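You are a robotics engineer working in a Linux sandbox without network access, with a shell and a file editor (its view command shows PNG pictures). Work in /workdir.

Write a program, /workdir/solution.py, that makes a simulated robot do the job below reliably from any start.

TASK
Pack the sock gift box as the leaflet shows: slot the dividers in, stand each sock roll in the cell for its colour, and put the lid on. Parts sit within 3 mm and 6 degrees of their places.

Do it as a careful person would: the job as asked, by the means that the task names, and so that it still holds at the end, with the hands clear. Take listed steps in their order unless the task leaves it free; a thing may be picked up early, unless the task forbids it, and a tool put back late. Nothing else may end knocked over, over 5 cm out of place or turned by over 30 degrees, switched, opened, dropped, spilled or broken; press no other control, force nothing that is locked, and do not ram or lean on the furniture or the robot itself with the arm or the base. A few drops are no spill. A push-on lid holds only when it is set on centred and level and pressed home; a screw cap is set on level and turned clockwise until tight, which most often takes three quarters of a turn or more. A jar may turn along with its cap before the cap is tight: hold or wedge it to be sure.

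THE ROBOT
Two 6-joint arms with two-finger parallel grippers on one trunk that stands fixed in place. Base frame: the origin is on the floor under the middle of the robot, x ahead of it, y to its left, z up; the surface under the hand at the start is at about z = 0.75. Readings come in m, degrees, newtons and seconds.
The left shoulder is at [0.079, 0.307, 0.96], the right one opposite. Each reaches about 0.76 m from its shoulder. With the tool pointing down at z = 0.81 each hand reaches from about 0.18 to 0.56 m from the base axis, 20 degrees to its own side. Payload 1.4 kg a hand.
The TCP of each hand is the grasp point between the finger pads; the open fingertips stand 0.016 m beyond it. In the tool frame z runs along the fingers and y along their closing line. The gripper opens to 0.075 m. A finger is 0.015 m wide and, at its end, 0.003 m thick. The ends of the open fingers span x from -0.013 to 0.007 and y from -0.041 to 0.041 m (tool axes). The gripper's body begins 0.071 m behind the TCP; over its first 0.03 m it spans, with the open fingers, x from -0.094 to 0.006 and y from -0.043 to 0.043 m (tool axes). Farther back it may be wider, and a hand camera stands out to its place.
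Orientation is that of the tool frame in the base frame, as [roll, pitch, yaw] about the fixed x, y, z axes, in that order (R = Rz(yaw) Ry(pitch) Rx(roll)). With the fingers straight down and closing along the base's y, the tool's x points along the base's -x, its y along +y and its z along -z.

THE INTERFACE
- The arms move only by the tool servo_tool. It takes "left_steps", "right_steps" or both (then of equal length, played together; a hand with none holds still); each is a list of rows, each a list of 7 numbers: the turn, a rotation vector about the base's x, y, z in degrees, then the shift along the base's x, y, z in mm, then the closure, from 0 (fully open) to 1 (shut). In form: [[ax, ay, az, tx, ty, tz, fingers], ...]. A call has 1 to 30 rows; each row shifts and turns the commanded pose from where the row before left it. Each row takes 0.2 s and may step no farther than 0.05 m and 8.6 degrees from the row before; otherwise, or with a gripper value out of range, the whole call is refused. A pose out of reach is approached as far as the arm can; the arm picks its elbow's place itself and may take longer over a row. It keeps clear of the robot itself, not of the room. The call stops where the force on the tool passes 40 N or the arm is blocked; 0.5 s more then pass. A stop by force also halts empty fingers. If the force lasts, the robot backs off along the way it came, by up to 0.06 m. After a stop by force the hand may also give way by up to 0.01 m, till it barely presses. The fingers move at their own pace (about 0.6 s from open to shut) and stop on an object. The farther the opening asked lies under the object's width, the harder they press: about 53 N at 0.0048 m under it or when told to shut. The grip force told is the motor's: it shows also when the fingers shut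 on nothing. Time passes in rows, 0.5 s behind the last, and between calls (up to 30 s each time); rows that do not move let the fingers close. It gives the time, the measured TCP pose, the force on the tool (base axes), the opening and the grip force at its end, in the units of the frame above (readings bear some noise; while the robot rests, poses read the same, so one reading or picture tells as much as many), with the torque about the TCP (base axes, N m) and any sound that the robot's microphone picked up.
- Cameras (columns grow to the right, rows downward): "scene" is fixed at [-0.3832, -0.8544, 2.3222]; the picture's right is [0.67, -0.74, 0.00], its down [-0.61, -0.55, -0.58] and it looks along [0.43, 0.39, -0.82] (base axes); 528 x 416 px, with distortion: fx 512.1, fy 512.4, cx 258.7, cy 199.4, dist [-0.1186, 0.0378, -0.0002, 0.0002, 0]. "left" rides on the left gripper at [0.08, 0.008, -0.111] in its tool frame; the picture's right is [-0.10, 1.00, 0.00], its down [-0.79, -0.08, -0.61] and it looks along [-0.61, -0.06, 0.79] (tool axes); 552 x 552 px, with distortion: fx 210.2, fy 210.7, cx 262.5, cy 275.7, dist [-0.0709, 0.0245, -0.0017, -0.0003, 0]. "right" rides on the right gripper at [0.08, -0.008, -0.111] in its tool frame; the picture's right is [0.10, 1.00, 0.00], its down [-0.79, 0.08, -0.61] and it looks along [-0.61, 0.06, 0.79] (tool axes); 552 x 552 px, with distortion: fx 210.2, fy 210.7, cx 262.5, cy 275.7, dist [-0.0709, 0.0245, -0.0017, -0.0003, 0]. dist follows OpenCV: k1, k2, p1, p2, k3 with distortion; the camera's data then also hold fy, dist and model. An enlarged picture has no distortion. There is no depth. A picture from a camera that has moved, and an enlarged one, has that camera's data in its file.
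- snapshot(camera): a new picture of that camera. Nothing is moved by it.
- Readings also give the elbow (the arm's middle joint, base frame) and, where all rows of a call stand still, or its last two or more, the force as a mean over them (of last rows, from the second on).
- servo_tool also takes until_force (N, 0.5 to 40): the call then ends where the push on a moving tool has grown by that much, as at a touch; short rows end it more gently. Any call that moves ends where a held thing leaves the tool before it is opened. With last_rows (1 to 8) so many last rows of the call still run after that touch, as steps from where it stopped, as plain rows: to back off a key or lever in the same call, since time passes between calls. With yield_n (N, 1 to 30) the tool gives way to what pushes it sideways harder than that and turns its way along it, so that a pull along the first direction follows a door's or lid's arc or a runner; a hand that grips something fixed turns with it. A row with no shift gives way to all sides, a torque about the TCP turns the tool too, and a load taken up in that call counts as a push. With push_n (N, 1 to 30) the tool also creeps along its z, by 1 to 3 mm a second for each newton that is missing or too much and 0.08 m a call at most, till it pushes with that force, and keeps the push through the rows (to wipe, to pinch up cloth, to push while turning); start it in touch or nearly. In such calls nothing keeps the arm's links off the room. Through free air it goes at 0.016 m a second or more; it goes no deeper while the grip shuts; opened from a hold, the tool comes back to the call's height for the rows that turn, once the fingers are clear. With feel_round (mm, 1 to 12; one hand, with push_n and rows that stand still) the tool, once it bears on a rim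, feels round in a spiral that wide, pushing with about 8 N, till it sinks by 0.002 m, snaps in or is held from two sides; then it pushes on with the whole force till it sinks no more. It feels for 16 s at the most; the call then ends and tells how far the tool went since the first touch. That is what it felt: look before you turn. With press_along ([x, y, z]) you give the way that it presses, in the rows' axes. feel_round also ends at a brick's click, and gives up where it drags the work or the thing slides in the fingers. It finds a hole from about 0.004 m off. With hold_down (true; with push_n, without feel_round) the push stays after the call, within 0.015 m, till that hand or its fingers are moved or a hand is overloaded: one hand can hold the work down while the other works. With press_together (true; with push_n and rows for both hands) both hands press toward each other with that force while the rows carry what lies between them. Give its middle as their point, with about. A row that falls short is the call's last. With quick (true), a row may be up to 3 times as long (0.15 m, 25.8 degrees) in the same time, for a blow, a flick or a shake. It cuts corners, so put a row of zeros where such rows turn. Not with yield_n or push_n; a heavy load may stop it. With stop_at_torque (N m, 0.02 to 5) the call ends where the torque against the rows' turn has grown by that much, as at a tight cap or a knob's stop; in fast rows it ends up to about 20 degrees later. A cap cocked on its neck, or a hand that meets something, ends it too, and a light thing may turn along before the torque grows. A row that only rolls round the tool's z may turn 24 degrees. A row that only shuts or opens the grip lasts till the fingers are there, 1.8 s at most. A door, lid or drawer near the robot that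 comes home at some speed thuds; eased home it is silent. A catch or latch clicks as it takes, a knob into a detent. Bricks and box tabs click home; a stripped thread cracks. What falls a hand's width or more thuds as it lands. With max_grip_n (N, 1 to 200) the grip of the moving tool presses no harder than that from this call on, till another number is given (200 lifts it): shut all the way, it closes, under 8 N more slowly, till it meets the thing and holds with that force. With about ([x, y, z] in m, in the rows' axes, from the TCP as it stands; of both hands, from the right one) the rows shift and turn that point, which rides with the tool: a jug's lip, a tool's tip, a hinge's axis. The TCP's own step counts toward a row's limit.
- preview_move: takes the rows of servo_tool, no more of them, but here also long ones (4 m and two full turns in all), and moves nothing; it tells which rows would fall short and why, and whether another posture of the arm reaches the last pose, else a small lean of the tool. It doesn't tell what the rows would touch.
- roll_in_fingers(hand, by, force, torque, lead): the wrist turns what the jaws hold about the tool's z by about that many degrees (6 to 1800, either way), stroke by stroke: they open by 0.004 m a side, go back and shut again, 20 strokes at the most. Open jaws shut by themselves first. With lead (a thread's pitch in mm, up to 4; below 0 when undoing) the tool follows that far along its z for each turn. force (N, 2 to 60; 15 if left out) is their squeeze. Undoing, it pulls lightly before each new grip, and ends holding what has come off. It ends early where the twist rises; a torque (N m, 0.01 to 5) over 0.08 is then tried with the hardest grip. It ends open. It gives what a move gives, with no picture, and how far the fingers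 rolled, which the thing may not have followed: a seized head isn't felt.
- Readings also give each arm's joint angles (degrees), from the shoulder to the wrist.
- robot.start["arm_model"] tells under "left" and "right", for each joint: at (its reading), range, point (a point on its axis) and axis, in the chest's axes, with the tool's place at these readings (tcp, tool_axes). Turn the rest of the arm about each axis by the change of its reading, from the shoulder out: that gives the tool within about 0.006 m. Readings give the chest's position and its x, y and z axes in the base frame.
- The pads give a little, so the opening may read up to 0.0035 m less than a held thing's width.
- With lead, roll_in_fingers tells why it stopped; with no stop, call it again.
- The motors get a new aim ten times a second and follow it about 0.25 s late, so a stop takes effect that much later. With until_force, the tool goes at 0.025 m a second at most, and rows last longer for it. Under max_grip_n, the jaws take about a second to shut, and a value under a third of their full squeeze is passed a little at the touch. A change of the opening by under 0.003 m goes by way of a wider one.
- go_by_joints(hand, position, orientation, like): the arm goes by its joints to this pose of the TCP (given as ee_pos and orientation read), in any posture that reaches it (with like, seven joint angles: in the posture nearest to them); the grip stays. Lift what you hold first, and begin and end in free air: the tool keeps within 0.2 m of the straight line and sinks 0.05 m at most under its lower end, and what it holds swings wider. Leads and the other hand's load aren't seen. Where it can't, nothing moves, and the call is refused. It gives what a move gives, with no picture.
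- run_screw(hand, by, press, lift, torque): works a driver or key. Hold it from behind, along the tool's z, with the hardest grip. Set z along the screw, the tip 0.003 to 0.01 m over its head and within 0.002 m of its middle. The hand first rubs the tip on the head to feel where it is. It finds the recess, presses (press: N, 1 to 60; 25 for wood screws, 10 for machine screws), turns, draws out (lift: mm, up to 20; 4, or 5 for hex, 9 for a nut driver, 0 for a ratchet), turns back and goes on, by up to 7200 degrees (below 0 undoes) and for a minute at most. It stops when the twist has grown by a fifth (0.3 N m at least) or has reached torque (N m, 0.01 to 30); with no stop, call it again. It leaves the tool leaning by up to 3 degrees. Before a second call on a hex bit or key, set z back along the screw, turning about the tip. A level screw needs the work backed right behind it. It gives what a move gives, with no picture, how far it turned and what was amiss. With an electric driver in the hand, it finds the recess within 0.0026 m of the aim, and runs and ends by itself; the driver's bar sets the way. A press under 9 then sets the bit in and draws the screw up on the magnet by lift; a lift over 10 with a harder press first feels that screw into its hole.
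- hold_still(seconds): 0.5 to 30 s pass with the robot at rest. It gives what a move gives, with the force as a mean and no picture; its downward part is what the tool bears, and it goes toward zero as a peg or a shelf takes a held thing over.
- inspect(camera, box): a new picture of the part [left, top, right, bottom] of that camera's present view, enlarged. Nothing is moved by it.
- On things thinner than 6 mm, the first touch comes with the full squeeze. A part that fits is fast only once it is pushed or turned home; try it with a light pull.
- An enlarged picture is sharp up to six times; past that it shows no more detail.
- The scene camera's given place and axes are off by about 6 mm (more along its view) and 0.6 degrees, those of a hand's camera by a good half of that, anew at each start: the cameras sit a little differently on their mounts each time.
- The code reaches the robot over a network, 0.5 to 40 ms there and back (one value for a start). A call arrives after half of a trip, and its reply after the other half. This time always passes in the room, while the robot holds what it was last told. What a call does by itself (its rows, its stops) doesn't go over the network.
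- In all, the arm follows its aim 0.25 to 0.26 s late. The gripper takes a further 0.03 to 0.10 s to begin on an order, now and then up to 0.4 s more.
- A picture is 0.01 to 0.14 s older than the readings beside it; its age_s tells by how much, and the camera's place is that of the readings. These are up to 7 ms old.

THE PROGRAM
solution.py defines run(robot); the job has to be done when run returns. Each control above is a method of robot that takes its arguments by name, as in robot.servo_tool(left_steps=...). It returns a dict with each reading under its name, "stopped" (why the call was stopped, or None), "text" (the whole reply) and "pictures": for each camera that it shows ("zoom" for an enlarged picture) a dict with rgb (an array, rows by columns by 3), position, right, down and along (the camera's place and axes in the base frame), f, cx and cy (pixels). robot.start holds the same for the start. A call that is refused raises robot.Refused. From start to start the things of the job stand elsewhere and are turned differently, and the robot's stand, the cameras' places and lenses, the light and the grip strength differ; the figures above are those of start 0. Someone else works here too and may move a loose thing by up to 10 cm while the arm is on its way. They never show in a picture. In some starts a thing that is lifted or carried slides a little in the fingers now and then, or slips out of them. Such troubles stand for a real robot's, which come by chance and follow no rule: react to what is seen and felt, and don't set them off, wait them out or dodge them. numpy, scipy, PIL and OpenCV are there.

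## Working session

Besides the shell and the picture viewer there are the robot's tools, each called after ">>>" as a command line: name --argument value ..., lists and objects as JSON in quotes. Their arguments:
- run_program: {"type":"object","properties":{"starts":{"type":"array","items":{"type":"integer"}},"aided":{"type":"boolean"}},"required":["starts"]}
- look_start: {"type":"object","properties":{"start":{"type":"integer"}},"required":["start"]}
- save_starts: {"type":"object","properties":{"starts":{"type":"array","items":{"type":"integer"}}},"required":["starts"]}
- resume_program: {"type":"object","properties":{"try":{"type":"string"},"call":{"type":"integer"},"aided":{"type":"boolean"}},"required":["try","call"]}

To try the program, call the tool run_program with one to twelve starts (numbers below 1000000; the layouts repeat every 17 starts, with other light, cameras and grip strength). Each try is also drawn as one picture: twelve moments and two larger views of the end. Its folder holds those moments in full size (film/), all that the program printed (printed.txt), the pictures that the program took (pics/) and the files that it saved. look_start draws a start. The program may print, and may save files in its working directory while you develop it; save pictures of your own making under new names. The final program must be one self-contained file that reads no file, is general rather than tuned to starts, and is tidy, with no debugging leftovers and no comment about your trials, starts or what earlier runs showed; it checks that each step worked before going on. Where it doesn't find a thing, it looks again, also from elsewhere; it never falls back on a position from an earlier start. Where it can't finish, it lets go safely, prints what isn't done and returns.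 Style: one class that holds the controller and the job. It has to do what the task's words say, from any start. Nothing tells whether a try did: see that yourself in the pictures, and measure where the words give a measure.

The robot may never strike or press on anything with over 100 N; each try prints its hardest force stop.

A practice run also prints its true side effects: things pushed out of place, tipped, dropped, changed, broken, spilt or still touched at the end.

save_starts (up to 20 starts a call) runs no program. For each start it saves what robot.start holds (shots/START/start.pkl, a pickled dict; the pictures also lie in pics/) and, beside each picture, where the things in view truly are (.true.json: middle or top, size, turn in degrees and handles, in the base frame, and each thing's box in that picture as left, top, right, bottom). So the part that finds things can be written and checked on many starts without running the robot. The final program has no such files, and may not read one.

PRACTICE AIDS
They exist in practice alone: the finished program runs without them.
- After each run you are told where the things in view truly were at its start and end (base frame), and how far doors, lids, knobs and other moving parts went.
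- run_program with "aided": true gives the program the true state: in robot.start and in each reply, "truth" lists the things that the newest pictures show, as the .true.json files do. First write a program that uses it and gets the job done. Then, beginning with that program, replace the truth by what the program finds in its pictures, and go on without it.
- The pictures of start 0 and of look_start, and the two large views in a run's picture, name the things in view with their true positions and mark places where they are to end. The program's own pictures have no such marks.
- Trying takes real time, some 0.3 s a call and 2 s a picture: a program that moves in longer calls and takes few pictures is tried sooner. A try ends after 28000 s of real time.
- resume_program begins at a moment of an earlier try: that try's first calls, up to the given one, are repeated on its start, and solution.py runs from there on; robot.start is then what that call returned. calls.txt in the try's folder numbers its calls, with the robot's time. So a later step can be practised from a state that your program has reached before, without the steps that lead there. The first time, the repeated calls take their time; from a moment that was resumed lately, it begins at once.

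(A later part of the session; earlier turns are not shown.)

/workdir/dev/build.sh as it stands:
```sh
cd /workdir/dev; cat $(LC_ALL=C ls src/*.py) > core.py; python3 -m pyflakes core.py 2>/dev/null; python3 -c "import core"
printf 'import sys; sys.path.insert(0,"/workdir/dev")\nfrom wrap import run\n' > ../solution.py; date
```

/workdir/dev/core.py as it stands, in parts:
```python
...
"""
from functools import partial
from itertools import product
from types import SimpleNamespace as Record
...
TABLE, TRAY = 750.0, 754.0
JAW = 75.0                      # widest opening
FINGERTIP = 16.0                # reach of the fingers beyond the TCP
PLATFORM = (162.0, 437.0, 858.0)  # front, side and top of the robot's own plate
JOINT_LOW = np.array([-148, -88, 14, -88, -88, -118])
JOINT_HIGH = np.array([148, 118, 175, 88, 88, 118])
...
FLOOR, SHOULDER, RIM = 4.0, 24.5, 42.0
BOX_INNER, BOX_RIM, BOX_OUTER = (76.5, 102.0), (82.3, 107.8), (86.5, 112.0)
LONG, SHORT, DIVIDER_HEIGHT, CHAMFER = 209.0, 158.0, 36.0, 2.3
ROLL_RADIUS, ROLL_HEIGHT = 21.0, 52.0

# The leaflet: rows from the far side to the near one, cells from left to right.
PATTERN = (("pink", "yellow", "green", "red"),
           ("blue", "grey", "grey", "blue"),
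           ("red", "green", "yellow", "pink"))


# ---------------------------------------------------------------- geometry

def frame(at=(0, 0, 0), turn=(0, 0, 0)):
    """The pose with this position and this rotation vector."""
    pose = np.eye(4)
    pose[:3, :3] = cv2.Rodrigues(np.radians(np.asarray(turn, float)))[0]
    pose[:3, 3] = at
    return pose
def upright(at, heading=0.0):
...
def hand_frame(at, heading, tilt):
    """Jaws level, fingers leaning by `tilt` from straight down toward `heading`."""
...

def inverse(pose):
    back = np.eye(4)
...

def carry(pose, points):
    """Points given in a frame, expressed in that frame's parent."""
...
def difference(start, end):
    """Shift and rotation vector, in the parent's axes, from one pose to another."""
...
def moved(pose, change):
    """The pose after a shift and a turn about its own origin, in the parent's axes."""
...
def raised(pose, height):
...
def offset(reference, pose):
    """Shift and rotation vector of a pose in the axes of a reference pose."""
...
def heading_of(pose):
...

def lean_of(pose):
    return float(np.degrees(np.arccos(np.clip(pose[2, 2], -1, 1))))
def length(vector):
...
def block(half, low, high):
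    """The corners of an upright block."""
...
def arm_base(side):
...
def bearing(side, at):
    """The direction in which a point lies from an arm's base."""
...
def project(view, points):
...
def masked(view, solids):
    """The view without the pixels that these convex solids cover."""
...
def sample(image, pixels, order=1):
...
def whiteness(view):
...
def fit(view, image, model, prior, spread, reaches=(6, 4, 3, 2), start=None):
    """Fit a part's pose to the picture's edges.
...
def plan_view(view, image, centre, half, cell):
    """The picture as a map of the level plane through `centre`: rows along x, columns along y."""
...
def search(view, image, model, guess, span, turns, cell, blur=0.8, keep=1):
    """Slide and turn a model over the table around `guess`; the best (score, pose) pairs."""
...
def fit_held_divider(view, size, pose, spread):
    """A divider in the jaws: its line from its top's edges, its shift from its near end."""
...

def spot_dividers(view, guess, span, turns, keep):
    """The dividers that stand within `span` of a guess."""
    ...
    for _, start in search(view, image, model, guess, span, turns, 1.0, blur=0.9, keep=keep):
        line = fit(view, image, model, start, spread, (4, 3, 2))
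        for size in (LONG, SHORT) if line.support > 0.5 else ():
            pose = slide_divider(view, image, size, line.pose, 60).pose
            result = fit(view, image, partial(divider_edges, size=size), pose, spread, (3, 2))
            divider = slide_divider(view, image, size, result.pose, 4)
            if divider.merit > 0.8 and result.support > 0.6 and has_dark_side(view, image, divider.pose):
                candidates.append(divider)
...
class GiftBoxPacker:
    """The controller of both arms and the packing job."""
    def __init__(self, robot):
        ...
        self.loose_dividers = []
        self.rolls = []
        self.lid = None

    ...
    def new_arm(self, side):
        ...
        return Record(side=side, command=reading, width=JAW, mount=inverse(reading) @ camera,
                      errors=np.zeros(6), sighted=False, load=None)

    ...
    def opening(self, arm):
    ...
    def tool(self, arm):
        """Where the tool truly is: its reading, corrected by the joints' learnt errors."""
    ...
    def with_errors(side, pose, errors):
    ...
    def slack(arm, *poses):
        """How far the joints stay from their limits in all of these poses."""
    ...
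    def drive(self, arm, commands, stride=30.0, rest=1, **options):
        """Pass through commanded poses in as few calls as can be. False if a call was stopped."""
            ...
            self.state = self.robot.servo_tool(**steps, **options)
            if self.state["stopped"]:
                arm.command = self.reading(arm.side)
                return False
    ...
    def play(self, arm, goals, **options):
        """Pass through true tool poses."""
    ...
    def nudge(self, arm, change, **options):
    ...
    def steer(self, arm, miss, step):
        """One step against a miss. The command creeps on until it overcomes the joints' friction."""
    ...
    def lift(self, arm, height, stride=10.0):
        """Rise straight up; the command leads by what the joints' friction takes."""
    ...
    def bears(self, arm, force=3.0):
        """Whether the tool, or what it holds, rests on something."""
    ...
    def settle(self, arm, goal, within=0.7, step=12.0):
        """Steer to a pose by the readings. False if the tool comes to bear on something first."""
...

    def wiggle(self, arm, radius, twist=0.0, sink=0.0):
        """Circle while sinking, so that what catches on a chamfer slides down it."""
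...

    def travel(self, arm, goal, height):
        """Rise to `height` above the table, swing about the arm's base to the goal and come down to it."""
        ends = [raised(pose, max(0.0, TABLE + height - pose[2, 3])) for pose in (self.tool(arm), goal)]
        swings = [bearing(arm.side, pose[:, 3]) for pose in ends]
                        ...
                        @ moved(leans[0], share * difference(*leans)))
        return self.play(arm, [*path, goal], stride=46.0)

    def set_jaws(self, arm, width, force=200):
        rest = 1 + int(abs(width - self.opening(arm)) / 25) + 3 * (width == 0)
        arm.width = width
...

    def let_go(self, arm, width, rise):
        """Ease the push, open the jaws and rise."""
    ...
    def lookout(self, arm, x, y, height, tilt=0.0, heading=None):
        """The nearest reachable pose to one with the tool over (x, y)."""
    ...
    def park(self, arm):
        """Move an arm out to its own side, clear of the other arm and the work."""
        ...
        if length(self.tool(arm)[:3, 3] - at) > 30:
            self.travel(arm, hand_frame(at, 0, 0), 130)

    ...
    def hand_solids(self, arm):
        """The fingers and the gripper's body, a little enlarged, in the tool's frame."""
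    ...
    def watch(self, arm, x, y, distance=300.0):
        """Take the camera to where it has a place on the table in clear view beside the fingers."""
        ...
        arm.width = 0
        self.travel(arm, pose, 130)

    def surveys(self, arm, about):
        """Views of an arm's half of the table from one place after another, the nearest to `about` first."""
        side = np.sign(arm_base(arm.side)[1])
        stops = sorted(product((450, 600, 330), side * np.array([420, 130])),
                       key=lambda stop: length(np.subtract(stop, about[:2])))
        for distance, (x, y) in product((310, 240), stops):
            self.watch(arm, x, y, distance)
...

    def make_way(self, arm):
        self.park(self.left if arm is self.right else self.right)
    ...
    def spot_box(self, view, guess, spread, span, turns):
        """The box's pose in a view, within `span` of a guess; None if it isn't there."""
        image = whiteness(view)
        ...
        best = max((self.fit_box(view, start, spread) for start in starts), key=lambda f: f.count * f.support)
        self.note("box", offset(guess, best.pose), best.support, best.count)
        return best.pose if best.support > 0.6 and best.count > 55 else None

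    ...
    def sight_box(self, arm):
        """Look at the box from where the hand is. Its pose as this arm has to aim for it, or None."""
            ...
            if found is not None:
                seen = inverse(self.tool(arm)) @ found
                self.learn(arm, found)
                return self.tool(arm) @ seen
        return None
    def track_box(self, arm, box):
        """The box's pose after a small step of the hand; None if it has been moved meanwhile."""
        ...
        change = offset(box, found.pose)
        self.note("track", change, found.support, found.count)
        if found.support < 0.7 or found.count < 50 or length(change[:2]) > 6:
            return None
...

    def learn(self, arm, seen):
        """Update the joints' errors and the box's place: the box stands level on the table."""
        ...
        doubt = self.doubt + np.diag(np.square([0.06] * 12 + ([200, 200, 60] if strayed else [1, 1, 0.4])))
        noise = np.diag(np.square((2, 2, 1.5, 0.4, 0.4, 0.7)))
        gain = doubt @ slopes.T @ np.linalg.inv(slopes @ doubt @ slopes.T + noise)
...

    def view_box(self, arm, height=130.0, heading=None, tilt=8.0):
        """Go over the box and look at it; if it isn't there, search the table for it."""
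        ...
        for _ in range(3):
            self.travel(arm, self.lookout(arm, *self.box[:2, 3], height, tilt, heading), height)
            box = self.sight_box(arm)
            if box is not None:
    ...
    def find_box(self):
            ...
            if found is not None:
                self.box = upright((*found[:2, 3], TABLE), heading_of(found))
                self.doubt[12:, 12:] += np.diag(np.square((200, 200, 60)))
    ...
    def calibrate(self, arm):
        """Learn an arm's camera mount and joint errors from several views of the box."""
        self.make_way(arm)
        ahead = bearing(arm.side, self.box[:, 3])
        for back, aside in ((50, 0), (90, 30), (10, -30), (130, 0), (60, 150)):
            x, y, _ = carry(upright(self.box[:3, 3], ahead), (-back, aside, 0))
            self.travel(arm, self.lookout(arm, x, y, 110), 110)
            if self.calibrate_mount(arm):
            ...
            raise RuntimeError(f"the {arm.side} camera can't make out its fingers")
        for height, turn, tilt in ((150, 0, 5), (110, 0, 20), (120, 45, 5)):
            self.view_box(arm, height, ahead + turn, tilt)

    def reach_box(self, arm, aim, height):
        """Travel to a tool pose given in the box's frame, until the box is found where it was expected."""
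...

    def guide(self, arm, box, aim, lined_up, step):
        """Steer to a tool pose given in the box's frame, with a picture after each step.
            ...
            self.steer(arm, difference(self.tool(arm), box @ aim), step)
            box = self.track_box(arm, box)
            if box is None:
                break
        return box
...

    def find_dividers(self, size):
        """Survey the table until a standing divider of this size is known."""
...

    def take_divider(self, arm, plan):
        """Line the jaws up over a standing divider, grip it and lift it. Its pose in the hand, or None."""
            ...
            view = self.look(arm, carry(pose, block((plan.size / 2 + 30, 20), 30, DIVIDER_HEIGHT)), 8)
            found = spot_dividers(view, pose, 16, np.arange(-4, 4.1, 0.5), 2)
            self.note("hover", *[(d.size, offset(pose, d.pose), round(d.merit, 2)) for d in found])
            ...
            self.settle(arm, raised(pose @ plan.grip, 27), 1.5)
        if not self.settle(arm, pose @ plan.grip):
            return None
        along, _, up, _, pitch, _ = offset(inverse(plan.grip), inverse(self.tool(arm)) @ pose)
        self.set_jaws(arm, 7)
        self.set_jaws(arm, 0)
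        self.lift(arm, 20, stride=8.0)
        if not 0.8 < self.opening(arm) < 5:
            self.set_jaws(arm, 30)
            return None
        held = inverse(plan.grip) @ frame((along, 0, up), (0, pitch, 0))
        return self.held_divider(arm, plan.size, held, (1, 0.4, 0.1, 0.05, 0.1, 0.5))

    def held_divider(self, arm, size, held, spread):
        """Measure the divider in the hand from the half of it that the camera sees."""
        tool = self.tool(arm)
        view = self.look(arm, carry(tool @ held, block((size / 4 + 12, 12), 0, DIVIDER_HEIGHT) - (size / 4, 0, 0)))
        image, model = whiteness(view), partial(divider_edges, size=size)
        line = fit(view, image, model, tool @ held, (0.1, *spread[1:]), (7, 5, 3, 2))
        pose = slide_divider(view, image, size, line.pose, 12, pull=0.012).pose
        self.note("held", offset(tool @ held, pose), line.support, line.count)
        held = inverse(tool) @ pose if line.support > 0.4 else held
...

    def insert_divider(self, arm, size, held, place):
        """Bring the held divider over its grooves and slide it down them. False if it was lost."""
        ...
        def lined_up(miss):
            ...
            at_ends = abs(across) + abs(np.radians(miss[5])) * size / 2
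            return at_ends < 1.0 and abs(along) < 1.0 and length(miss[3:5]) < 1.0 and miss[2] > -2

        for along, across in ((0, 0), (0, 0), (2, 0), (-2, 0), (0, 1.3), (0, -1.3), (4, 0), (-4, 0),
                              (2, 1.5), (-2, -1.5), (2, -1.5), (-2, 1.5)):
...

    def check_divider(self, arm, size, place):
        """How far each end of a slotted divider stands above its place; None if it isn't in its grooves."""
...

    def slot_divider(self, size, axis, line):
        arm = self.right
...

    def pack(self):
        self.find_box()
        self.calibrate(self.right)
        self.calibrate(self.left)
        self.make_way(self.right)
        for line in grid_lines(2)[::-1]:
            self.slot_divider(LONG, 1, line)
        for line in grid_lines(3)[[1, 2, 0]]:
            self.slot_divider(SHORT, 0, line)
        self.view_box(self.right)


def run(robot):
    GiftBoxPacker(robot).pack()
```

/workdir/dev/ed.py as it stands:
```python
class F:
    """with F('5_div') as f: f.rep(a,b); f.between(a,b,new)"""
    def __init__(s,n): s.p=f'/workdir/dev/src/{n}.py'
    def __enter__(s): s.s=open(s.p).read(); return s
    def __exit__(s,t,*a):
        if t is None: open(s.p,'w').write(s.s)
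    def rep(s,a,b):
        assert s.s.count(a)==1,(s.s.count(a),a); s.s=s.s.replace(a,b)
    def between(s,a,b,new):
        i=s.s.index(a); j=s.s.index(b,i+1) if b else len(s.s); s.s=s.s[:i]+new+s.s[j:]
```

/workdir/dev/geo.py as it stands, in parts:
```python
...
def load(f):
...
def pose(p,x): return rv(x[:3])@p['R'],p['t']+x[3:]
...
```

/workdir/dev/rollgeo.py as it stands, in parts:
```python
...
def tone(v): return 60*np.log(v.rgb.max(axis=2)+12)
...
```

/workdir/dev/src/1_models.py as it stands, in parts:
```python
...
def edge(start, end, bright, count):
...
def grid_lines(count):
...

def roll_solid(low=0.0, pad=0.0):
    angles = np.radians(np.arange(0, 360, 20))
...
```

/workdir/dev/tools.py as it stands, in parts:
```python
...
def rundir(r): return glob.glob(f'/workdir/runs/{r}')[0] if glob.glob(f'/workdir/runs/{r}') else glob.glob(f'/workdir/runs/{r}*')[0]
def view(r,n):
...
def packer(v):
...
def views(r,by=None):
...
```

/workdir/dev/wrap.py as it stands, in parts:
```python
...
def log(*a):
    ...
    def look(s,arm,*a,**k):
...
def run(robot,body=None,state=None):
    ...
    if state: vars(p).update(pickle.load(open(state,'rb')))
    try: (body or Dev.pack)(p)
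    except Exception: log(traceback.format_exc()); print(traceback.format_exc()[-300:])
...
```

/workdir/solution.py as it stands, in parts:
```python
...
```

```bash
cd /workdir/dev && cat > t2.py <<'EOF'
from tools import *
import copy
v=view('011_start7',27); base=packer(v)
def sim(plan,box):
    p=copy.deepcopy(base); p.doubt=np.diag(np.square([2.0, 2.0, 2.0, 2.5, 2.0, 2.5] * 2 + [200, 200, 60])); p.box=upright((*box,750)); cur={}
    p.tool=lambda arm:cur[arm.side]; S=[]
    for arm in (p.right,p.left):
        arm.errors*=0
        for back,h,turn,tilt in plan:
            ahead=bearing(arm.side,box); x,y,_=carry(upright((*box,0),ahead),(-back,0,0))
            cur[arm.side]=p.lookout(arm,x,y,h,tilt,ahead+turn); p.learn(arm,p.box); S.append(p.slack(arm,cur[arm.side]))
            c=carry(inverse(cur[arm.side]@arm.mount),(*box,790)); 
            if arm is p.right: print('%.2f,%.2f'%tuple(c[:2]/c[2]),end=' ')
    A=hand_frame((*box,790),bearing('right',box),20); J=[]
    for u in np.eye(6):
        a,b=(p.with_errors('right',q,u)[:3,3]-q[:3,3] for q in (A,raised(A,40))); J.append(b-a)
    J=np.array(J).T; print('| abs',np.sqrt(np.diag(p.doubt)[12:]),'drift',np.sqrt(np.diag(J@p.doubt[6:12,6:12]@J.T)),'slack',round(min(S)))
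for plan in ([(0,150,0,5),(0,110,0,20),(0,120,45,5)],[(0,280,0,5),(130,150,0,35),(-40,120,45,5)],[(0,300,0,5),(150,140,0,45),(0,110,0,20),(-50,130,45,0)]):
    for box in((350,0),(480,-180)): sim(plan,box)
for r in ('011_start2','011_start5','011_start7','011_start13','010_start8','010_start0'):
    o=[]
    for n in list(views(r,['look_at_box']))[1:12:2]:
        d=Record(**pickle.load(open(f'{rundir(r)}/v{n:04d}.pkl','rb'))); t=[t for t in d.truth if t['name']=='gift box']
        if t: o.append((packer(d).box[:2,3]-np.array(t[0]['centre'][:2])*1000).round())
    print(r,*o)
EOF
python3 t2.py
```

```text
0.01,-0.37 0.02,-0.38 0.01,-0.31 | abs [4.04 4.21 1.14] drift [0.11 0.12 0.42] slack 18
0.01,-0.37 0.02,-0.38 0.01,-0.31 | abs [3.5  3.9  0.92] drift [0.16 0.05 0.38] slack 6
0.02,-0.61 -0.01,-0.25 0.19,-0.45 | abs [2.41 2.45 0.79] drift [0.1 0.1 0.2] slack 7
0.02,-0.61 -0.01,-0.25 0.19,-0.45 | abs [2.42 3.45 0.76] drift [0.13 0.04 0.18] slack 8
0.02,-0.66 -0.01,-0.29 0.02,-0.38 0.20,-0.46 | abs [2.23 2.25 0.71] drift [0.1  0.1  0.18] slack 8
0.02,-0.66 -0.01,-0.29 0.02,-0.38 0.17,-0.45 | abs [2.34 2.95 0.71] drift [0.14 0.04 0.17] slack 6
011_start2 [ 9. -1.] [10. -3.] [10. -3.]
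011_start5 [24. 19.] [-17.   8.] [-7. -3.] [-7. -2.] [-8. -2.] [-8. -2.]
011_start7 [ 7. -1.] [ 7. -3.] [2. 2.] [3. 3.] [3. 3.] [ 2. -1.]
011_start13 [-11.  -1.] [-9. -4.] [-9. -7.] [-10.  -5.] [-10.  -5.] [-10.  -5.]
010_start8 [-2.  1.] [-3.  2.] [-1. -4.] [-1. -2.] [-1. -2.] [-1. -2.]
010_start0 [ 5. -1.] [ 5. -1.] [3. 2.] [4. 4.] [4. 4.] [4. 4.]
```

```bash
cd /workdir/dev && cat > e.py <<'EOF'
from ed import F
with F('0_head') as f:
    f.rep('ROLL_RADIUS, ROLL_HEIGHT = 21.0, 52.0\n','''ROLL_RADIUS, ROLL_HEIGHT, BAND = 21.0, 52.0, (18.9, 33.1)
SPIRAL_START, SPIRAL_PITCH = 1.9, 4.4  # the dark line on a roll's top
LID_HEIGHT, LID_FRAME, BOW_RADIUS, BOW_TOP = 41.0, 14.0, 24.0, 66.0
''')
with F('1_models') as f:
    f.between('def roll_solid',None,'''def round_about(angles):
    """Outward and onward unit vectors at these angles (in radians) round the z axis."""
    outward = np.c_[np.cos(angles), np.sin(angles), 0 * angles]
    return outward, np.cross((0, 0, 1), outward)


def spiral_edges(_eye):
    turns = np.sqrt(np.linspace(0.3, 13.5, 50)) - 0.44
    radius = SPIRAL_START + SPIRAL_PITCH * turns[:, None]
    outward, onward = round_about(2 * np.pi * turns)
    onward += outward * SPIRAL_PITCH / (2 * np.pi * radius)
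    return np.vstack([np.c_[outward * (radius + s * 0.48) + (0, 0, ROLL_HEIGHT + 0.2), onward, s * outward]
                      for s in (-1, 1)])


def band_edges(eye):
    """The borders of a roll's paper band, on the side that faces the eye."""
    half = np.arccos(ROLL_RADIUS / max(length(eye[:2]), 1.2 * ROLL_RADIUS)) - 0.12
    outward, onward = round_about(np.arctan2(eye[1], eye[0]) + np.linspace(-half, half, 30))
    return np.vstack([np.c_[outward * (ROLL_RADIUS - 0.1) + (0, 0, z), onward, np.tile((0, 0, s), (30, 1))]
                      for z, s in zip(BAND, (1, -1))])


def roll_solid(low=0.0, pad=0.0):
    outward, _ = round_about(np.radians(np.arange(0, 360, 20)))
    return np.vstack([outward * (ROLL_RADIUS + pad) + (0, 0, z) for z in (low, ROLL_HEIGHT + pad)])


def lid_edges(_eye):
    """Both borders of the blue frame on the lid's top."""
    rows = []
    for axis, sign, s, inset in product((0, 1), (-1, 1), (-1, 1), (0, LID_FRAME)):
        at = partial(on_wall, axis, sign)
        out, half = BOX_OUTER[axis] - inset, BOX_OUTER[1 - axis] - inset - 4
        rows.append(edge(at(out, s * 12, LID_HEIGHT), at(out, s * half, LID_HEIGHT),
                         at(1 if inset else -1, 0, 0), 8))
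    return np.vstack(rows)


''')
open('src/2b_rollsight.py','w').write('''def tone(view):
    """An image in which a roll's line is dark and its band is bright, whatever its colour."""
    return 60 * np.log(view.rgb.mean(axis=2) + view.rgb.min(axis=2) + 20)


def spiral_match(flat, cell):
    """How well a roll's line matches at each place of a map; the phase is the roll's heading."""
    dark = cv2.GaussianBlur(flat, (0, 0), 1.5 / cell) - cv2.GaussianBlur(flat, (0, 0), 0.6 / cell)
    x, y = np.mgrid[-int(16 / cell):int(16 / cell) + 1, -int(16 / cell):int(16 / cell) + 1] * cell
    radius = np.hypot(x, y)
    disc = ((radius > 1.5) & (radius < 16)) / (np.pi * (16 / cell) ** 2)
    phase = np.arctan2(y, x) - 2 * np.pi * (radius - SPIRAL_START) / SPIRAL_PITCH
    real, imaginary = (cv2.filter2D(dark, -1, disc * wave(phase)) for wave in (np.cos, np.sin))
    return (real + 1j * imaginary) * np.sqrt(2 / (cv2.filter2D(dark ** 2, -1, disc).clip(0) + 0.02))


def colour_of(view, pose):
    pixels = project(view, carry(pose @ upright((0, 0, 0), 180), spiral_edges(None)[:, :3]))
    red, green, blue = np.log([np.median(sample(channel, pixels)) + 5 for channel in np.moveaxis(view.rgb, 2, 0)])
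    return np.array([red - green, blue - green])


def spot_rolls(view, about, span, least=0.4):
    """The upright rolls whose feet are within `span` of a place and about level with it."""
    top = np.add(about, (0, 0, ROLL_HEIGHT))
    grid = top + np.array(list(product(*[np.linspace(-span, span, 41)] * 2, (0,))))
    grid = grid[sample(view.usable, project(view, grid), order=0) > 0]
    if not len(grid):
        return []
    cell, image = 0.7, tone(view)
    centre, half = (grid.max(axis=0) + grid.min(axis=0)) / 2, ((np.ptp(grid, axis=0)[:2] / 2 + 18) / cell).astype(int)
    flat, usable = plan_view(view, image, centre, half, cell)
    match = spiral_match(flat, cell) * usable
    score = np.abs(match)
    rolls = []
    for peak in np.argwhere((score > least) & (score == maximum_filter(score, size=int(44 / cell)))):
        guess = upright(centre + np.r_[(peak - half) * cell, -ROLL_HEIGHT], np.angle(match[tuple(peak)], deg=True))
        found = fit(view, 2 * image, spiral_edges, guess, (5, 5, 3, 1.5, 1.5, 10), (4, 3, 2, 2))
        rolls.append(Record(pose=found.pose, colour=colour_of(view, found.pose), score=score[tuple(peak)],
                            support=found.support))
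    return sorted(rolls, key=lambda roll: length(roll.pose[:2, 3] - about[:2]))


''')
EOF
python3 e.py; bash build.sh; cat > t2.py <<'EOF'
from tools import *
import time,collections
C=collections.defaultdict(list)
for r in ('011_start2','011_start5','011_start7','011_start13'):
    found=[]; t0=time.time(); T={}
    for n in views(r,['tiles']):
        v=view(r,n); found+=spot_rolls(v,np.array([500,200,752.]),450,0.25)
        for t in v.truth:
            if 'roll' in t['name']: T[tuple(t['centre'])]=t
    print(r,round(time.time()-t0,1),'s'); G=[]
    for d in sorted(found,key=lambda d:-d.score):
        for g in G:
            if length(g[0].pose[:2,3]-d.pose[:2,3])<25: g.append(d); break
        else: G.append([d])
    for g in G[:17]:
        d=g[0]; t=min(T.values(),key=lambda t:length(np.array(t['centre'][:2])*1000-d.pose[:2,3])); e=d.pose[:3,3]-np.array(t['centre'])*1000+(0,0,26)
        ok=length(e)<28
        if ok: C[t['name'].split()[0]]+=[x.colour for x in g if x.score>.4]
        print('  ',(t['name'][:4],e.round().tolist(),t['tilt'],round(lean_of(d.pose),1)) if ok else (d.pose[:2,3].round().tolist(),d.colour.round(1).tolist()),*[f'{x.score:.2f}/{x.support:.1f}' for x in g[:3]])
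for c,x in C.items(): print(c,np.mean(x,0),np.min(x,0),np.max(x,0))
EOF
python3 t2.py | sed 's/\.0\b//g; s/000000[0-9]*//g; s/99999[0-9]*//g'
```

```text
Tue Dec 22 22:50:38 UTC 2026
011_start2 2.5 s
   ('pink', [11, 1, -2], 0, 0.4) 0.93/1 0.93/1 0.89/1
   ([584, 183], [0.4, 0.2]) 0.92/1 0.91/1 0.83/0.9
   ('yell', [11, 2, 2], 0, 0.3) 0.91/1 0.91/1
   ('gree', [13, 4, -2], 0, 0.7) 0.90/1 0.88/1 0.78/0.9
   ('grey', [10, 0, -2], 0, 0.4) 0.89/1 0.88/1 0.87/1
   ('red ', [14, 2, 1], 0, 0.5) 0.89/1 0.80/0.9 0.29/0.5
   ('gree', [12, 0, -2], 0, 0.2) 0.88/1 0.84/1 0.82/1
   ('grey', [9, 2, 2], 0, 0.2) 0.88/1 0.81/1 0.78/0.9
   ('blue', [14, 2, -3], 0, 0.3) 0.86/1 0.82/1 0.81/0.9
   ([498, 323], [0.1, -0.8]) 0.86/1 0.83/1
   ('blue', [16, 2, -2], 0, 0.2) 0.84/0.9 0.81/1 0.73/1
   ('red ', [13, 4, -3], 3, 1.6) 0.81/1 0.80/1 0.79/1
   ([637, -27], [-0.1, -0.3]) 0.30/0.1 0.28/0.1 0.27/0.2
   ([546, -100], [0, -0.1]) 0.28/0.1 0.27/0.2
   ([694, 79], [-0, -0.1]) 0.28/0.2
   ([650, 396], [-0, 0.1]) 0.28/0.2
   ([374, 437], [-0, -0.6]) 0.28/0.1
011_start5 2.3 s
   ([400, 418], [0.1, -0.8]) 0.93/1 0.91/1
   ('grey', [1, -1, -2], 0, 0.1) 0.93/1 0.93/1 0.92/1
   ('red ', [0, -3, 1], 0, 0.4) 0.91/1 0.89/1
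   ('blue', [10, 4, -3], 0, 0.3) 0.91/1 0.89/1 0.87/1
   ('gree', [3, 1, 1], 0, 0.3) 0.91/1 0.89/1
   ('yell', [-6, 6, -0], 0, 0.4) 0.91/1 0.58/1
   ('grey', [-3, 4, 1], 0, 0.1) 0.91/1 0.89/1 0.86/1
   ('gree', [-2, 4, -2], 0, 0.2) 0.91/1 0.90/1
   ('blue', [6, 5, -2], 0, 0.5) 0.91/1 0.85/1 0.85/1
   ([464, 279], [0.3, 0.1]) 0.90/1 0.90/1 0.88/1
   ('pink', [-0, 1, 2], 0, 0.5) 0.89/1 0.87/1 0.85/0.9
   ('red ', [1, 6, 2], 0, 0.7) 0.88/1 0.26/0.3
   ([512, 82], [-0, -0.3]) 0.32/0.2
   ([547, 54], [-0, -0.3]) 0.30/0.1 0.30/0.2 0.27/0.1
   ('pink', [-26, -8, 3], 0, 0.9) 0.30/0.2
   ([520, 213], [0.4, -0.1]) 0.30/0.3
   ([566, 451], [-0, 0.1]) 0.29/0.1 0.26/0.1
011_start7 2.3 s
   ('pink', [3, 14, 2], 0, 0.4) 0.94/1 0.92/1 0.84/1
   ('grey', [2, 7, -3], 0, 0) 0.93/1 0.88/1 0.87/1
   ('gree', [-4, 6, -2], 0, 0.2) 0.93/1 0.91/1 0.90/1
   ('blue', [3, 13, 1], 0, 0.4) 0.90/1 0.88/1 0.82/1
   ('red ', [-7, 7, 1], 0, 0.3) 0.89/1 0.89/1
   ('gree', [-5, 6, -3], 0, 0.1) 0.89/1 0.86/1 0.26/0.3
   ('red ', [-5, 6, -2], 0, 0) 0.88/1 0.84/1 0.31/0.5
   ('blue', [-5, 7, -2], 0, 0.2) 0.87/1 0.86/1
   ([272, 544], [0.2, -0.8]) 0.87/1
   ([276, 428], [0.4, 0.1]) 0.87/1
   ('grey', [-4, 4, -2], 0, 0.2) 0.87/1
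   ([483, 89], [-0, -0.3]) 0.32/0.1 0.31/0.2
   ([489, 56], [-0, -0.3]) 0.31/0.1 0.30/0.1 0.30/0.1
   ([507, 416], [-0, 0.1]) 0.29/0.1
   ([269, -144], [-0, -0]) 0.29/0.1
   ('pink', [-2, -14, 2], 0, 0.8) 0.29/0.3
   ([647, -100], [-0.3, 0.4]) 0.27/0.1
011_start13 2.3 s
   ('pink', [-13, -1, -2], 0, 0.1) 0.95/1 0.95/1 0.93/1
   ('yell', [-12, 0, -3], 0, 0.2) 0.93/1 0.92/1 0.91/1
   ('gree', [-9, 3, -2], 0, 0.4) 0.93/1 0.91/1 0.90/1
   ('grey', [-10, 2, -3], 0, 0) 0.93/1 0.88/1 0.87/1
   ([473, 333], [0.5, 0.1]) 0.91/1 0.90/1 0.90/1
   ('blue', [-17, -1, 1], 0, 0.3) 0.91/1 0.90/1 0.88/1
   ('blue', [-10, -0, -2], 0, 0.3) 0.90/0.9 0.90/1 0.88/1
   ('grey', [-13, 0, -2], 0, 0.2) 0.90/1 0.89/1 0.89/1
   ('red ', [-11, 1, -2], 0, 0.2) 0.89/1 0.89/1 0.84/1
   ([581, 368], [0.2, -0.8]) 0.89/1 0.80/1
   ('red ', [-19, -2, -2], 0, 0.1) 0.84/1 0.84/1 0.83/1
   ('gree', [-16, 4, 1], 0, 0.5) 0.80/0.9 0.73/0.9 0.50/0.6
   ([619, -64], [0, -0.3]) 0.30/0.1 0.30/0.1
   ([658, 175], [0, 0.1]) 0.29/0.1 0.26/0.1
   ([386, 307], [0.1, -0.6]) 0.29/0
   ([619, 327], [0, 0.1]) 0.28/0.1
   ([563, -94], [-0.3, 0.1]) 0.27/0.1 0.25/0.1
pink [0.37 0.13] [0.26 0.09] [0.5  0.19]
yellow [ 0.17 -0.91] [ 0.13 -1.  ] [ 0.2  -0.83]
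green [-0.5  -0.42] [-0.6  -0.51] [-0.4  -0.36]
grey [-0.01  0.02] [-0.04 -0.01] [0.03 0.05]
red [ 0.86 -0.04] [ 0.73 -0.07] [ 0.93 -0.01]
blue [-0.35  0.43] [-0.42  0.38] [-0.29  0.48]
```

```bash
cd /workdir/dev && cat > t2.py <<'EOF'
from tools import *
o=[]
for k in range(17):
    s=pickle.load(open(f'/workdir/shots/{k}/start.pkl','rb'))
    for c in ('left','right'):
        im=cv2.GaussianBlur(np.asarray(s['pictures'][c]['rgb'],'f'),(0,0),1.5).reshape(-1,3); m=im.min(1); sel=(m>0.8*np.percentile(m,99))&(im.max(1)<245)
        r,g,b=np.log(np.median(im[sel],0)+5); o.append((r-g,b-g))
o=np.array(o); print(o.mean(0),o.std(0),o.min(0),o.max(0))
np.set_printoptions(precision=1)
D=[]
for r in ('011_start7','011_start5','011_start13'):
    for k,n in enumerate(views(r,['roll'])):
        v=view(r,n); p=packer(v); T=p.tool(p.left); R=spot_rolls(v,np.r_[T[:2,3],752],40)[0]
        full=fit(v,2*tone(v),lambda e:np.vstack([spiral_edges(e),band_edges(e)]),R.pose,(5,5,5,5,5,10),(6,4,3,2))
        b=fit(v,2*tone(v),band_edges,full.pose@frame((1.5,1,2),(0,2,0)),(5,5,5,5,5,.01),(24,14,8,5,3))
        D.append(np.r_[k%4,offset(full.pose,b.pose)[:5],b.support*10,offset(full.pose,R.pose)[:5],full.pose[2,3]-750])
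D=np.array(D); print(D[np.argsort(D[:,0],kind='stable')])
EOF
python3 t2.py
```

```text
[-0.   -0.03] [0.03 0.02] [-0.1  -0.06] [0.05 0.02]
[[  0.   -0.    0.1  -0.1   0.2  -0.    9.8   0.3  -0.4  -0.1  -0.4  -0.4   3.6]
 [  0.    0.1  -0.1  -0.1  -0.3  -0.1  10.   -0.   -0.4   0.6  -0.1   0.2   3. ]
 [  0.   -0.1  -0.    0.   -0.1   0.2  10.   -0.2  -0.    0.3   0.   -0.    3.2]
 [  0.    0.    0.1   0.1   0.1  -0.1  10.    0.3  -0.2  -0.1  -0.2  -0.4   3.5]
 [  0.   -0.    0.1  -0.    0.1   0.1  10.    0.3  -0.2  -0.   -0.2  -0.3   3. ]
 [  0.    0.    0.1   0.    0.1  -0.1  10.   -0.    0.4   0.7   0.1   0.2  -1.1]
 [  0.    0.1  -0.1   0.   -0.2  -0.1   9.8  -0.1  -0.4   0.9  -0.2   0.5   1.9]
 [  0.    0.   -0.2   0.1  -0.3  -0.    9.7  -0.1  -0.6   1.   -0.2   0.2   2.2]
 [  0.    7.5   3.1   6.8   5.7 -13.7   9.2  -0.   -0.1   0.5  -0.   -0.2   2.7]
 [  1.   -0.    0.   -0.2   0.2  -0.    9.8  -0.3  -1.1  -0.8  -0.3  -0.    3.6]
 [  1.    0.   -0.   -0.4  -0.4  -0.2   9.7   0.1  -0.4   0.4  -0.1   0.1   3. ]
 [  1.    0.1   0.   -0.5  -0.1   0.3   9.8   0.5   0.1  -0.3   0.   -0.2   3.1]
 [  1.    0.    0.    0.1  -0.   -0.    9.7  -0.1  -0.5  -0.4  -0.2  -0.1   2.9]
 [  1.   -0.   -0.   -0.2   0.2   0.1   9.8   0.2  -0.4  -0.3  -0.3  -0.    2.5]
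 [  1.    0.    0.   -0.    0.1  -0.   10.    0.5   0.9   1.   -0.   -0.   -1.7]
 [  1.    0.   -0.   -0.3  -0.3  -0.3   9.8   0.2  -0.4   0.6  -0.    0.2   1.4]
 [  1.    0.   -0.1  -0.3  -0.4  -0.1   9.8   0.   -0.3   0.5   0.1   0.    1.6]
 [  1.    0.1  -0.   -0.3  -0.2   0.2   9.7   0.1  -0.    0.2   0.   -0.3   2.1]
 [  2.   -0.1  -0.   -0.2   0.3  -0.    9.7  -0.9  -2.8  -1.4  -0.3   0.1   3.6]
 [  2.    0.   -0.   -0.3  -0.4  -0.2   9.7  -0.7   1.5  -0.7   0.2   0.2   3.2]
 [  2.   -0.4   0.9   1.8  -0.2   1.2   1.3   2.1   0.5  -1.    0.   -0.3   3.2]
 [  2.    0.   -0.   -0.1   0.1  -0.1   9.7  -0.5  -1.4  -0.8  -0.2   0.    2.8]
 [  2.   -0.   -0.   -0.3   0.2   0.2   9.7   0.6  -0.8  -0.5  -0.2  -0.1   2.1]
 [  2.   -0.    0.1   0.    0.2  -0.   10.    1.1   2.2   1.5  -0.1   0.2  -1.6]
 [  2.   -0.    0.   -0.5  -0.4  -0.4   9.7   0.1  -0.1   0.3   0.2   0.2   1. ]
 [  2.    0.    0.1  -0.5  -0.6  -0.1   9.7   0.1  -0.3   0.4   0.3   0.    0.7]
 [  2.    0.2   0.   -0.4  -0.2   0.3   9.7   0.2   0.    0.    0.1  -0.3   1.5]
 [  3.   -0.    0.   -0.1   0.2  -0.    9.7  -0.9  -2.8  -1.3  -0.3   0.1   3.7]
 [  3.    0.   -0.2  -0.   -0.2  -0.    9.3  -1.    2.3  -1.1   0.3   0.2   3.3]
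 [  3.   -0.2  -0.1   0.1  -0.1   0.1   5.    2.5   0.7  -1.2   0.   -0.2   3.5]
 [  3.   -0.    0.   -0.    0.1   0.    9.7  -0.4  -1.3  -0.6  -0.2   0.    2.3]
 [  3.   -0.1   0.1   0.1   0.1   0.1   9.5   0.7  -1.1  -0.6  -0.3  -0.1   2.3]
 [  3.   -0.2  -1.1  -0.4  -0.2  -0.5  10.    2.1   1.8   1.4  -0.3  -0.6  -1.3]
 [  3.   -0.    0.   -0.3  -0.3  -0.3   9.7   0.1  -0.1   0.3   0.3   0.3   1.3]
 [  3.   -0.    0.   -0.3  -0.4  -0.1   9.7   0.   -0.2   0.3   0.3   0.    0.9]
 [  3.    0.   -0.   -0.1  -0.1   0.1   9.5   0.2   0.   -0.    0.   -0.2   1.9]]
```

```bash
cd /workdir/dev && cat > e.py <<'EOF'
from ed import F
with F('0_head') as f:
    f.rep('from functools import partial\nfrom itertools import product','from functools import cache, partial\nfrom itertools import islice, product')
    f.rep('FINGERTIP = 16.0                # reach of the fingers beyond the TCP\n','FINGERTIP = 16.0                # reach of the fingers beyond the TCP\nCARRY = 135.0                   # height of the TCP at which a load clears everything\n')
    f.rep('''           ("red", "green", "yellow", "pink"))
''','''           ("red", "green", "yellow", "pink"))
# Each colour as log(red / green) and log(blue / green).
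COLOURS = {"pink": (0.37, 0.13), "yellow": (0.17, -0.9), "green": (-0.5, -0.42),
           "red": (0.86, -0.04), "blue": (-0.35, 0.43), "grey": (0.0, 0.0)}

TILTS = np.array([0, 6, 12, 17, 22, 27, 32, 36, 40, 44, 48, 52, 56, 59, 62, 64, 66])
# Where to aim, beside a part's place, at one attempt after another to insert it.
PROBES = ((0, 0), (0, 0), (2, 0), (-2, 0), (0, 1.5), (0, -1.5), (4, 0), (-4, 0),
          (2, 2), (-2, -2), (2, -2), (-2, 2))
''')
    f.rep('def inverse(pose):','''def top_grip(tilt, level):
    """The tool's pose on an upright round part, with the fingertips down to `level`."""
    pose = hand_frame((0, 0, 0), 0, tilt)
    pad, corner = carry(pose, [(2 + min(tilt, 45) / 9, 0, FINGERTIP), (7, 0, FINGERTIP)])
    return frame((-pad[0], 0, level - corner[2])) @ pose


def inverse(pose):''')
    f.rep('def lean_of(pose):','''def facing(pose, heading):
    """The pose, turned about its own z axis to a heading."""
    return pose @ upright((0, 0, 0), heading - heading_of(pose))


def lean_of(pose):''')
with F('2a_divsight') as f:
    f.rep('def spot_dividers(view, guess, span, turns, keep):','def spot_dividers(view, guess, span, turns, keep, least):')
    f.rep('line = fit(view, image, model, start','line = fit(view, 1.6 * image, model, start')
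    f.rep('result = fit(view, image, partial','result = fit(view, 1.6 * image, partial')
    f.rep('divider.merit > 0.8','divider.merit > least')
with F('2b_rollsight') as f:
    f.rep("    return np.array([red - green, blue - green])","    return min(COLOURS, key=lambda name: length(np.subtract(COLOURS[name], (red - green, blue - green))))")
    f.rep('span, least=0.4)','span)')
    f.rep('(score > least)','(score > 0.42)')
    f.between('        found = fit(view, 2 * image, spiral_edges',None,'''        top = fit(view, 2 * image, spiral_edges, guess, spread, (4, 3, 2))
        if top.support > 0.6:
            whole = fit(view, 2 * image, roll_edges, guess, spread, (6, 4, 3, 2), start=top.pose)
            rolls.append(Record(pose=whole.pose, colour=colour_of(view, whole.pose)))
    return sorted(rolls, key=lambda roll: length(roll.pose[:2, 3] - about[:2]))


def blueness(view):
    return 3 * (view.rgb[..., 2] - view.rgb[..., 0]).clip(0)


def spot_lid(view, guess, spread, span, turns):
    """The lid's pose in a view, within `span` of a guess; None if it isn't there."""
    image = blueness(view)
    starts = [guess] + [pose for _, pose in search(view, image, lid_edges, guess, span, turns, 2.0, 1.2, keep=3)]
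    best = max((fit(view, image, lid_edges, start, spread, (12, 8, 6, 4, 3, 2)) for start in starts),
               key=lambda f: f.count * f.support)
    return best.pose if best.support > 0.65 and best.count > 50 else None


''')
    f.rep('    cell, image = 0.7, tone(view)\n','    cell, image, spread = 0.7, tone(view), (8, 8, 4, 3, 3, 10)\n')
with F('1_models') as f:
    f.rep('def roll_solid(','''def roll_edges(eye):
    return np.vstack([spiral_edges(eye), band_edges(eye)])


def roll_solid(''')
with F('3_motion') as f:
    f.rep('''        self.rolls = []
''','''        self.cells = [Record(colour=colour, place=upright((x * 1.005, y * 1.005, FLOOR)))
                      for row, x in zip(PATTERN, grid_lines(3)[::-1])
                      for colour, y in zip(row, grid_lines(4)[::-1])]
        self.rolls = []
        self.free_spots = []
''')
    f.rep('sighted=False, load=None)','sighted=False, load=None, taken_at=None)')
    f.rep('''            if self.state["stopped"]:
''','''            if self.state["stopped"] or "out of reach" in self.state["text"]:
''')
    f.between('    def wiggle(','    def travel(','''    def lower(self, arm, goal):
        """Go straight down to a pose, and on until the tool stalls. How far above the pose that is."""
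        stall, miss = 0.0, difference(self.tool(arm), goal)
        for _ in range(40):
            if stall > 4.5 or miss[2] > 8 or self.bears(arm):
                break
            self.steer(arm, np.r_[miss[:2], -3.5, miss[3:]], 3.5)
            before, miss = miss, difference(self.tool(arm), goal)
            stall = max(0.0, stall + 3.1 - (miss[2] - before[2]))
        return -miss[2]

    def wiggle(self, arm, radius):
        """Circle, so that what has caught on a chamfer slides down it. How far the tool sank."""
        before = self.tool(arm)[2, 3]
        angles = np.radians(np.arange(0, 900, 60))
        circle = radius * np.c_[round_about(angles)[0], np.outer(np.sin(1.5 * angles), (0, 0, 0.3))]
        self.drive(arm, [*(moved(arm.command, change) for change in circle), arm.command])
        return before - self.tool(arm)[2, 3]

    def slide_home(self, arm, goal):
        """Lower the held part to a tool pose, easing it over what it catches on. True once it is there."""
        height = self.lower(arm, goal)
        while height > 5:
            self.note("caught", height)
            if self.wiggle(arm, 2.5) < 3.5 and self.wiggle(arm, 4) < 2.5:
                return False
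            eased = self.tool(arm)[2, 3] - goal[2, 3]
            height = self.lower(arm, goal)
            self.note("eased", eased, height)
            if height > max(5, eased - 4):
                return False
        self.note("home", height)
        return True

    def press(self, arm, force):
        """Lean on what the tool rests on, with about this force."""
        for _ in range(8):
            if self.bears(arm, force) or not self.nudge(arm, (0, 0, -5, 0, 0, 0)):
                break

    def within_reach(self, arm, pose):
        """The pose, with the tool leaned outward or inward as far as the arm's joints ask."""
        outward = upright((0, 0, 0), bearing(arm.side, pose[:, 3]))[:3, :3] @ (0, -1, 0)
        for lean in sorted(range(-30, 31, 2), key=abs):
            leaned = moved(pose, np.r_[0, 0, 0, lean * outward])
            if self.slack(arm, leaned) > 4:
                return leaned
        return pose

''')
    f.rep('''    def travel(self, arm, goal, height):
        """Rise to `height` above the table, swing about the arm's base to the goal and come down to it."""
''','''    def swing_path(self, arm, goal, height):
        """A way that rises to `height` above the table and swings about the arm's base to over the goal."""
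''')
    f.rep('''        return self.play(arm, [*path, goal], stride=46.0)
''','''        return [self.within_reach(arm, pose) for pose in path]

    def travel(self, arm, goal, height=CARRY):
        for _ in range(3):
            if self.play(arm, [*self.swing_path(arm, goal, height), goal], stride=46.0):
                return
            if length(difference(self.tool(arm), goal)) < 20:
                return
            height += 30 * bool(self.state["stopped"])
            goal = self.within_reach(arm, goal)
        raise RuntimeError(f"the {arm.side} arm can't get to where it has to")
''')
    f.rep('''    def let_go(self, arm, width, rise):''','''    def grasp(self, arm, widths, force):
        """Shut the jaws on a part and lift it a little. Whether they hold something of these widths."""
        arm.taken_at, wide = self.tool(arm), arm.width
        self.set_jaws(arm, widths[1] + 2)
        self.set_jaws(arm, 0, force)
        if not widths[0] < self.opening(arm) < widths[1]:
            self.set_jaws(arm, wide)
        self.lift(arm, 22, stride=8.0)
        return widths[0] < self.opening(arm) < widths[1]

    def let_go(self, arm, width, rise):''')
    f.rep('+ 3 * (width == 0)','+ 4 * (width == 0)')
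    f.rep('hand_frame(at, 0, 0), 130)','hand_frame(at, 0, 0))')
with F('4_sight') as f:
    f.rep('self.travel(arm, pose, 130)','self.travel(arm, pose)')
    f.rep('def surveys(self, arm, about):','def surveys(self, arm, about, closely=False):')
    f.rep('(450, 600, 330)','(450, 600, 300)')
    f.between('        for distance, (x, y) in product((310, 240), stops):','    def make_way','''        parts = list(product(((-85, 8), (-8, 85)), ((-125, -37), (-53, 35)))) if closely else [((-85, 85), (-125, 35))]
        for distance, (x, y) in product((310, 240), stops):
            self.watch(arm, x, y, distance)
            for across, down in parts:
                yield self.look(arm, carry(self.tool(arm) @ arm.mount, np.c_[across, down, (100, 100)]), 0)

''')
    f.rep('''        """The box's pose in a view, within `span` of a guess; None if it isn't there."""''','''        """The box's fit in a view, within `span` of a guess; None if it isn't there."""''')
    f.rep('''best.support, best.count)
        return best.pose if best.support > 0.6 and best.count > 55 else None''','''best.support, best.count, best.doubt)
        needed = 30 if length(offset(guess, best.pose)) < 7 else 55
        return best if best.support > 0.6 and best.count > needed else None''')
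    f.rep('''                seen = inverse(self.tool(arm)) @ found
                self.learn(arm, found)
''','''                seen = inverse(self.tool(arm)) @ found.pose
                self.learn(arm, found.pose, found.doubt)
''')
    f.rep('found.support < 0.7 or found.count < 50','found.support < 0.6 or found.count < 24')
    f.rep('change, found.support, found.count)','change, found.support, found.count, found.doubt)')
    f.rep('def learn(self, arm, seen):','def learn(self, arm, seen, blur):')
    f.rep('noise = np.diag(np.square((2, 2, 1.5, 0.4, 0.4, 0.7)))','noise = np.diag(np.square((2, 2, 1.5, 0.4, 0.4, 0.7)) + np.square(blur))')
    f.rep('upright((*found[:2, 3], TABLE), heading_of(found))','upright((*found.pose[:2, 3], TABLE), heading_of(found.pose))')
    f.rep('def view_box(self, arm, height=130.0, heading=None, tilt=8.0):','def view_box(self, arm, height=CARRY + 10, back=0.0, turn=0.0, tilt=8.0):')
    f.rep('''            self.travel(arm, self.lookout(arm, *self.box[:2, 3], height, tilt, heading), height)
''','''            ahead = bearing(arm.side, self.box[:, 3])
            x, y, _ = carry(upright(self.box[:3, 3], ahead), (-back, 0, 0))
            self.travel(arm, self.lookout(arm, x, y, height, tilt, ahead + turn))
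''')
    f.rep('''        for height, turn, tilt in ((150, 0, 5), (110, 0, 20), (120, 45, 5)):
            self.view_box(arm, height, ahead + turn, tilt)
''','''        for stand in ((260, 0, 0, 5), (150, 120, 0, 35), (CARRY, -40, 45, 5)):
            self.view_box(arm, *stand)
''')
    f.rep('def guide(self, arm, box, aim, lined_up, step):','def guide(self, arm, box, aim, lined_up, step, track=None):')
    f.rep('            box = self.track_box(arm, box)\n            if box is None:\n                break','            box = (track or self.track_box)(arm, box)\n            if box is None:\n                break')
with F('5_div') as f:
    f.between('    def find_dividers','    def take_divider','''    def dividers_to_try(self, size):
        """The standing dividers of a size: those already seen, then those of one new view after another."""
        views = self.surveys(self.right, self.box[:2, 3] - (0, 300))
        while True:
            for divider in sorted(self.loose_dividers, key=lambda d: -d.merit - d.whole):
                if divider.size == size:
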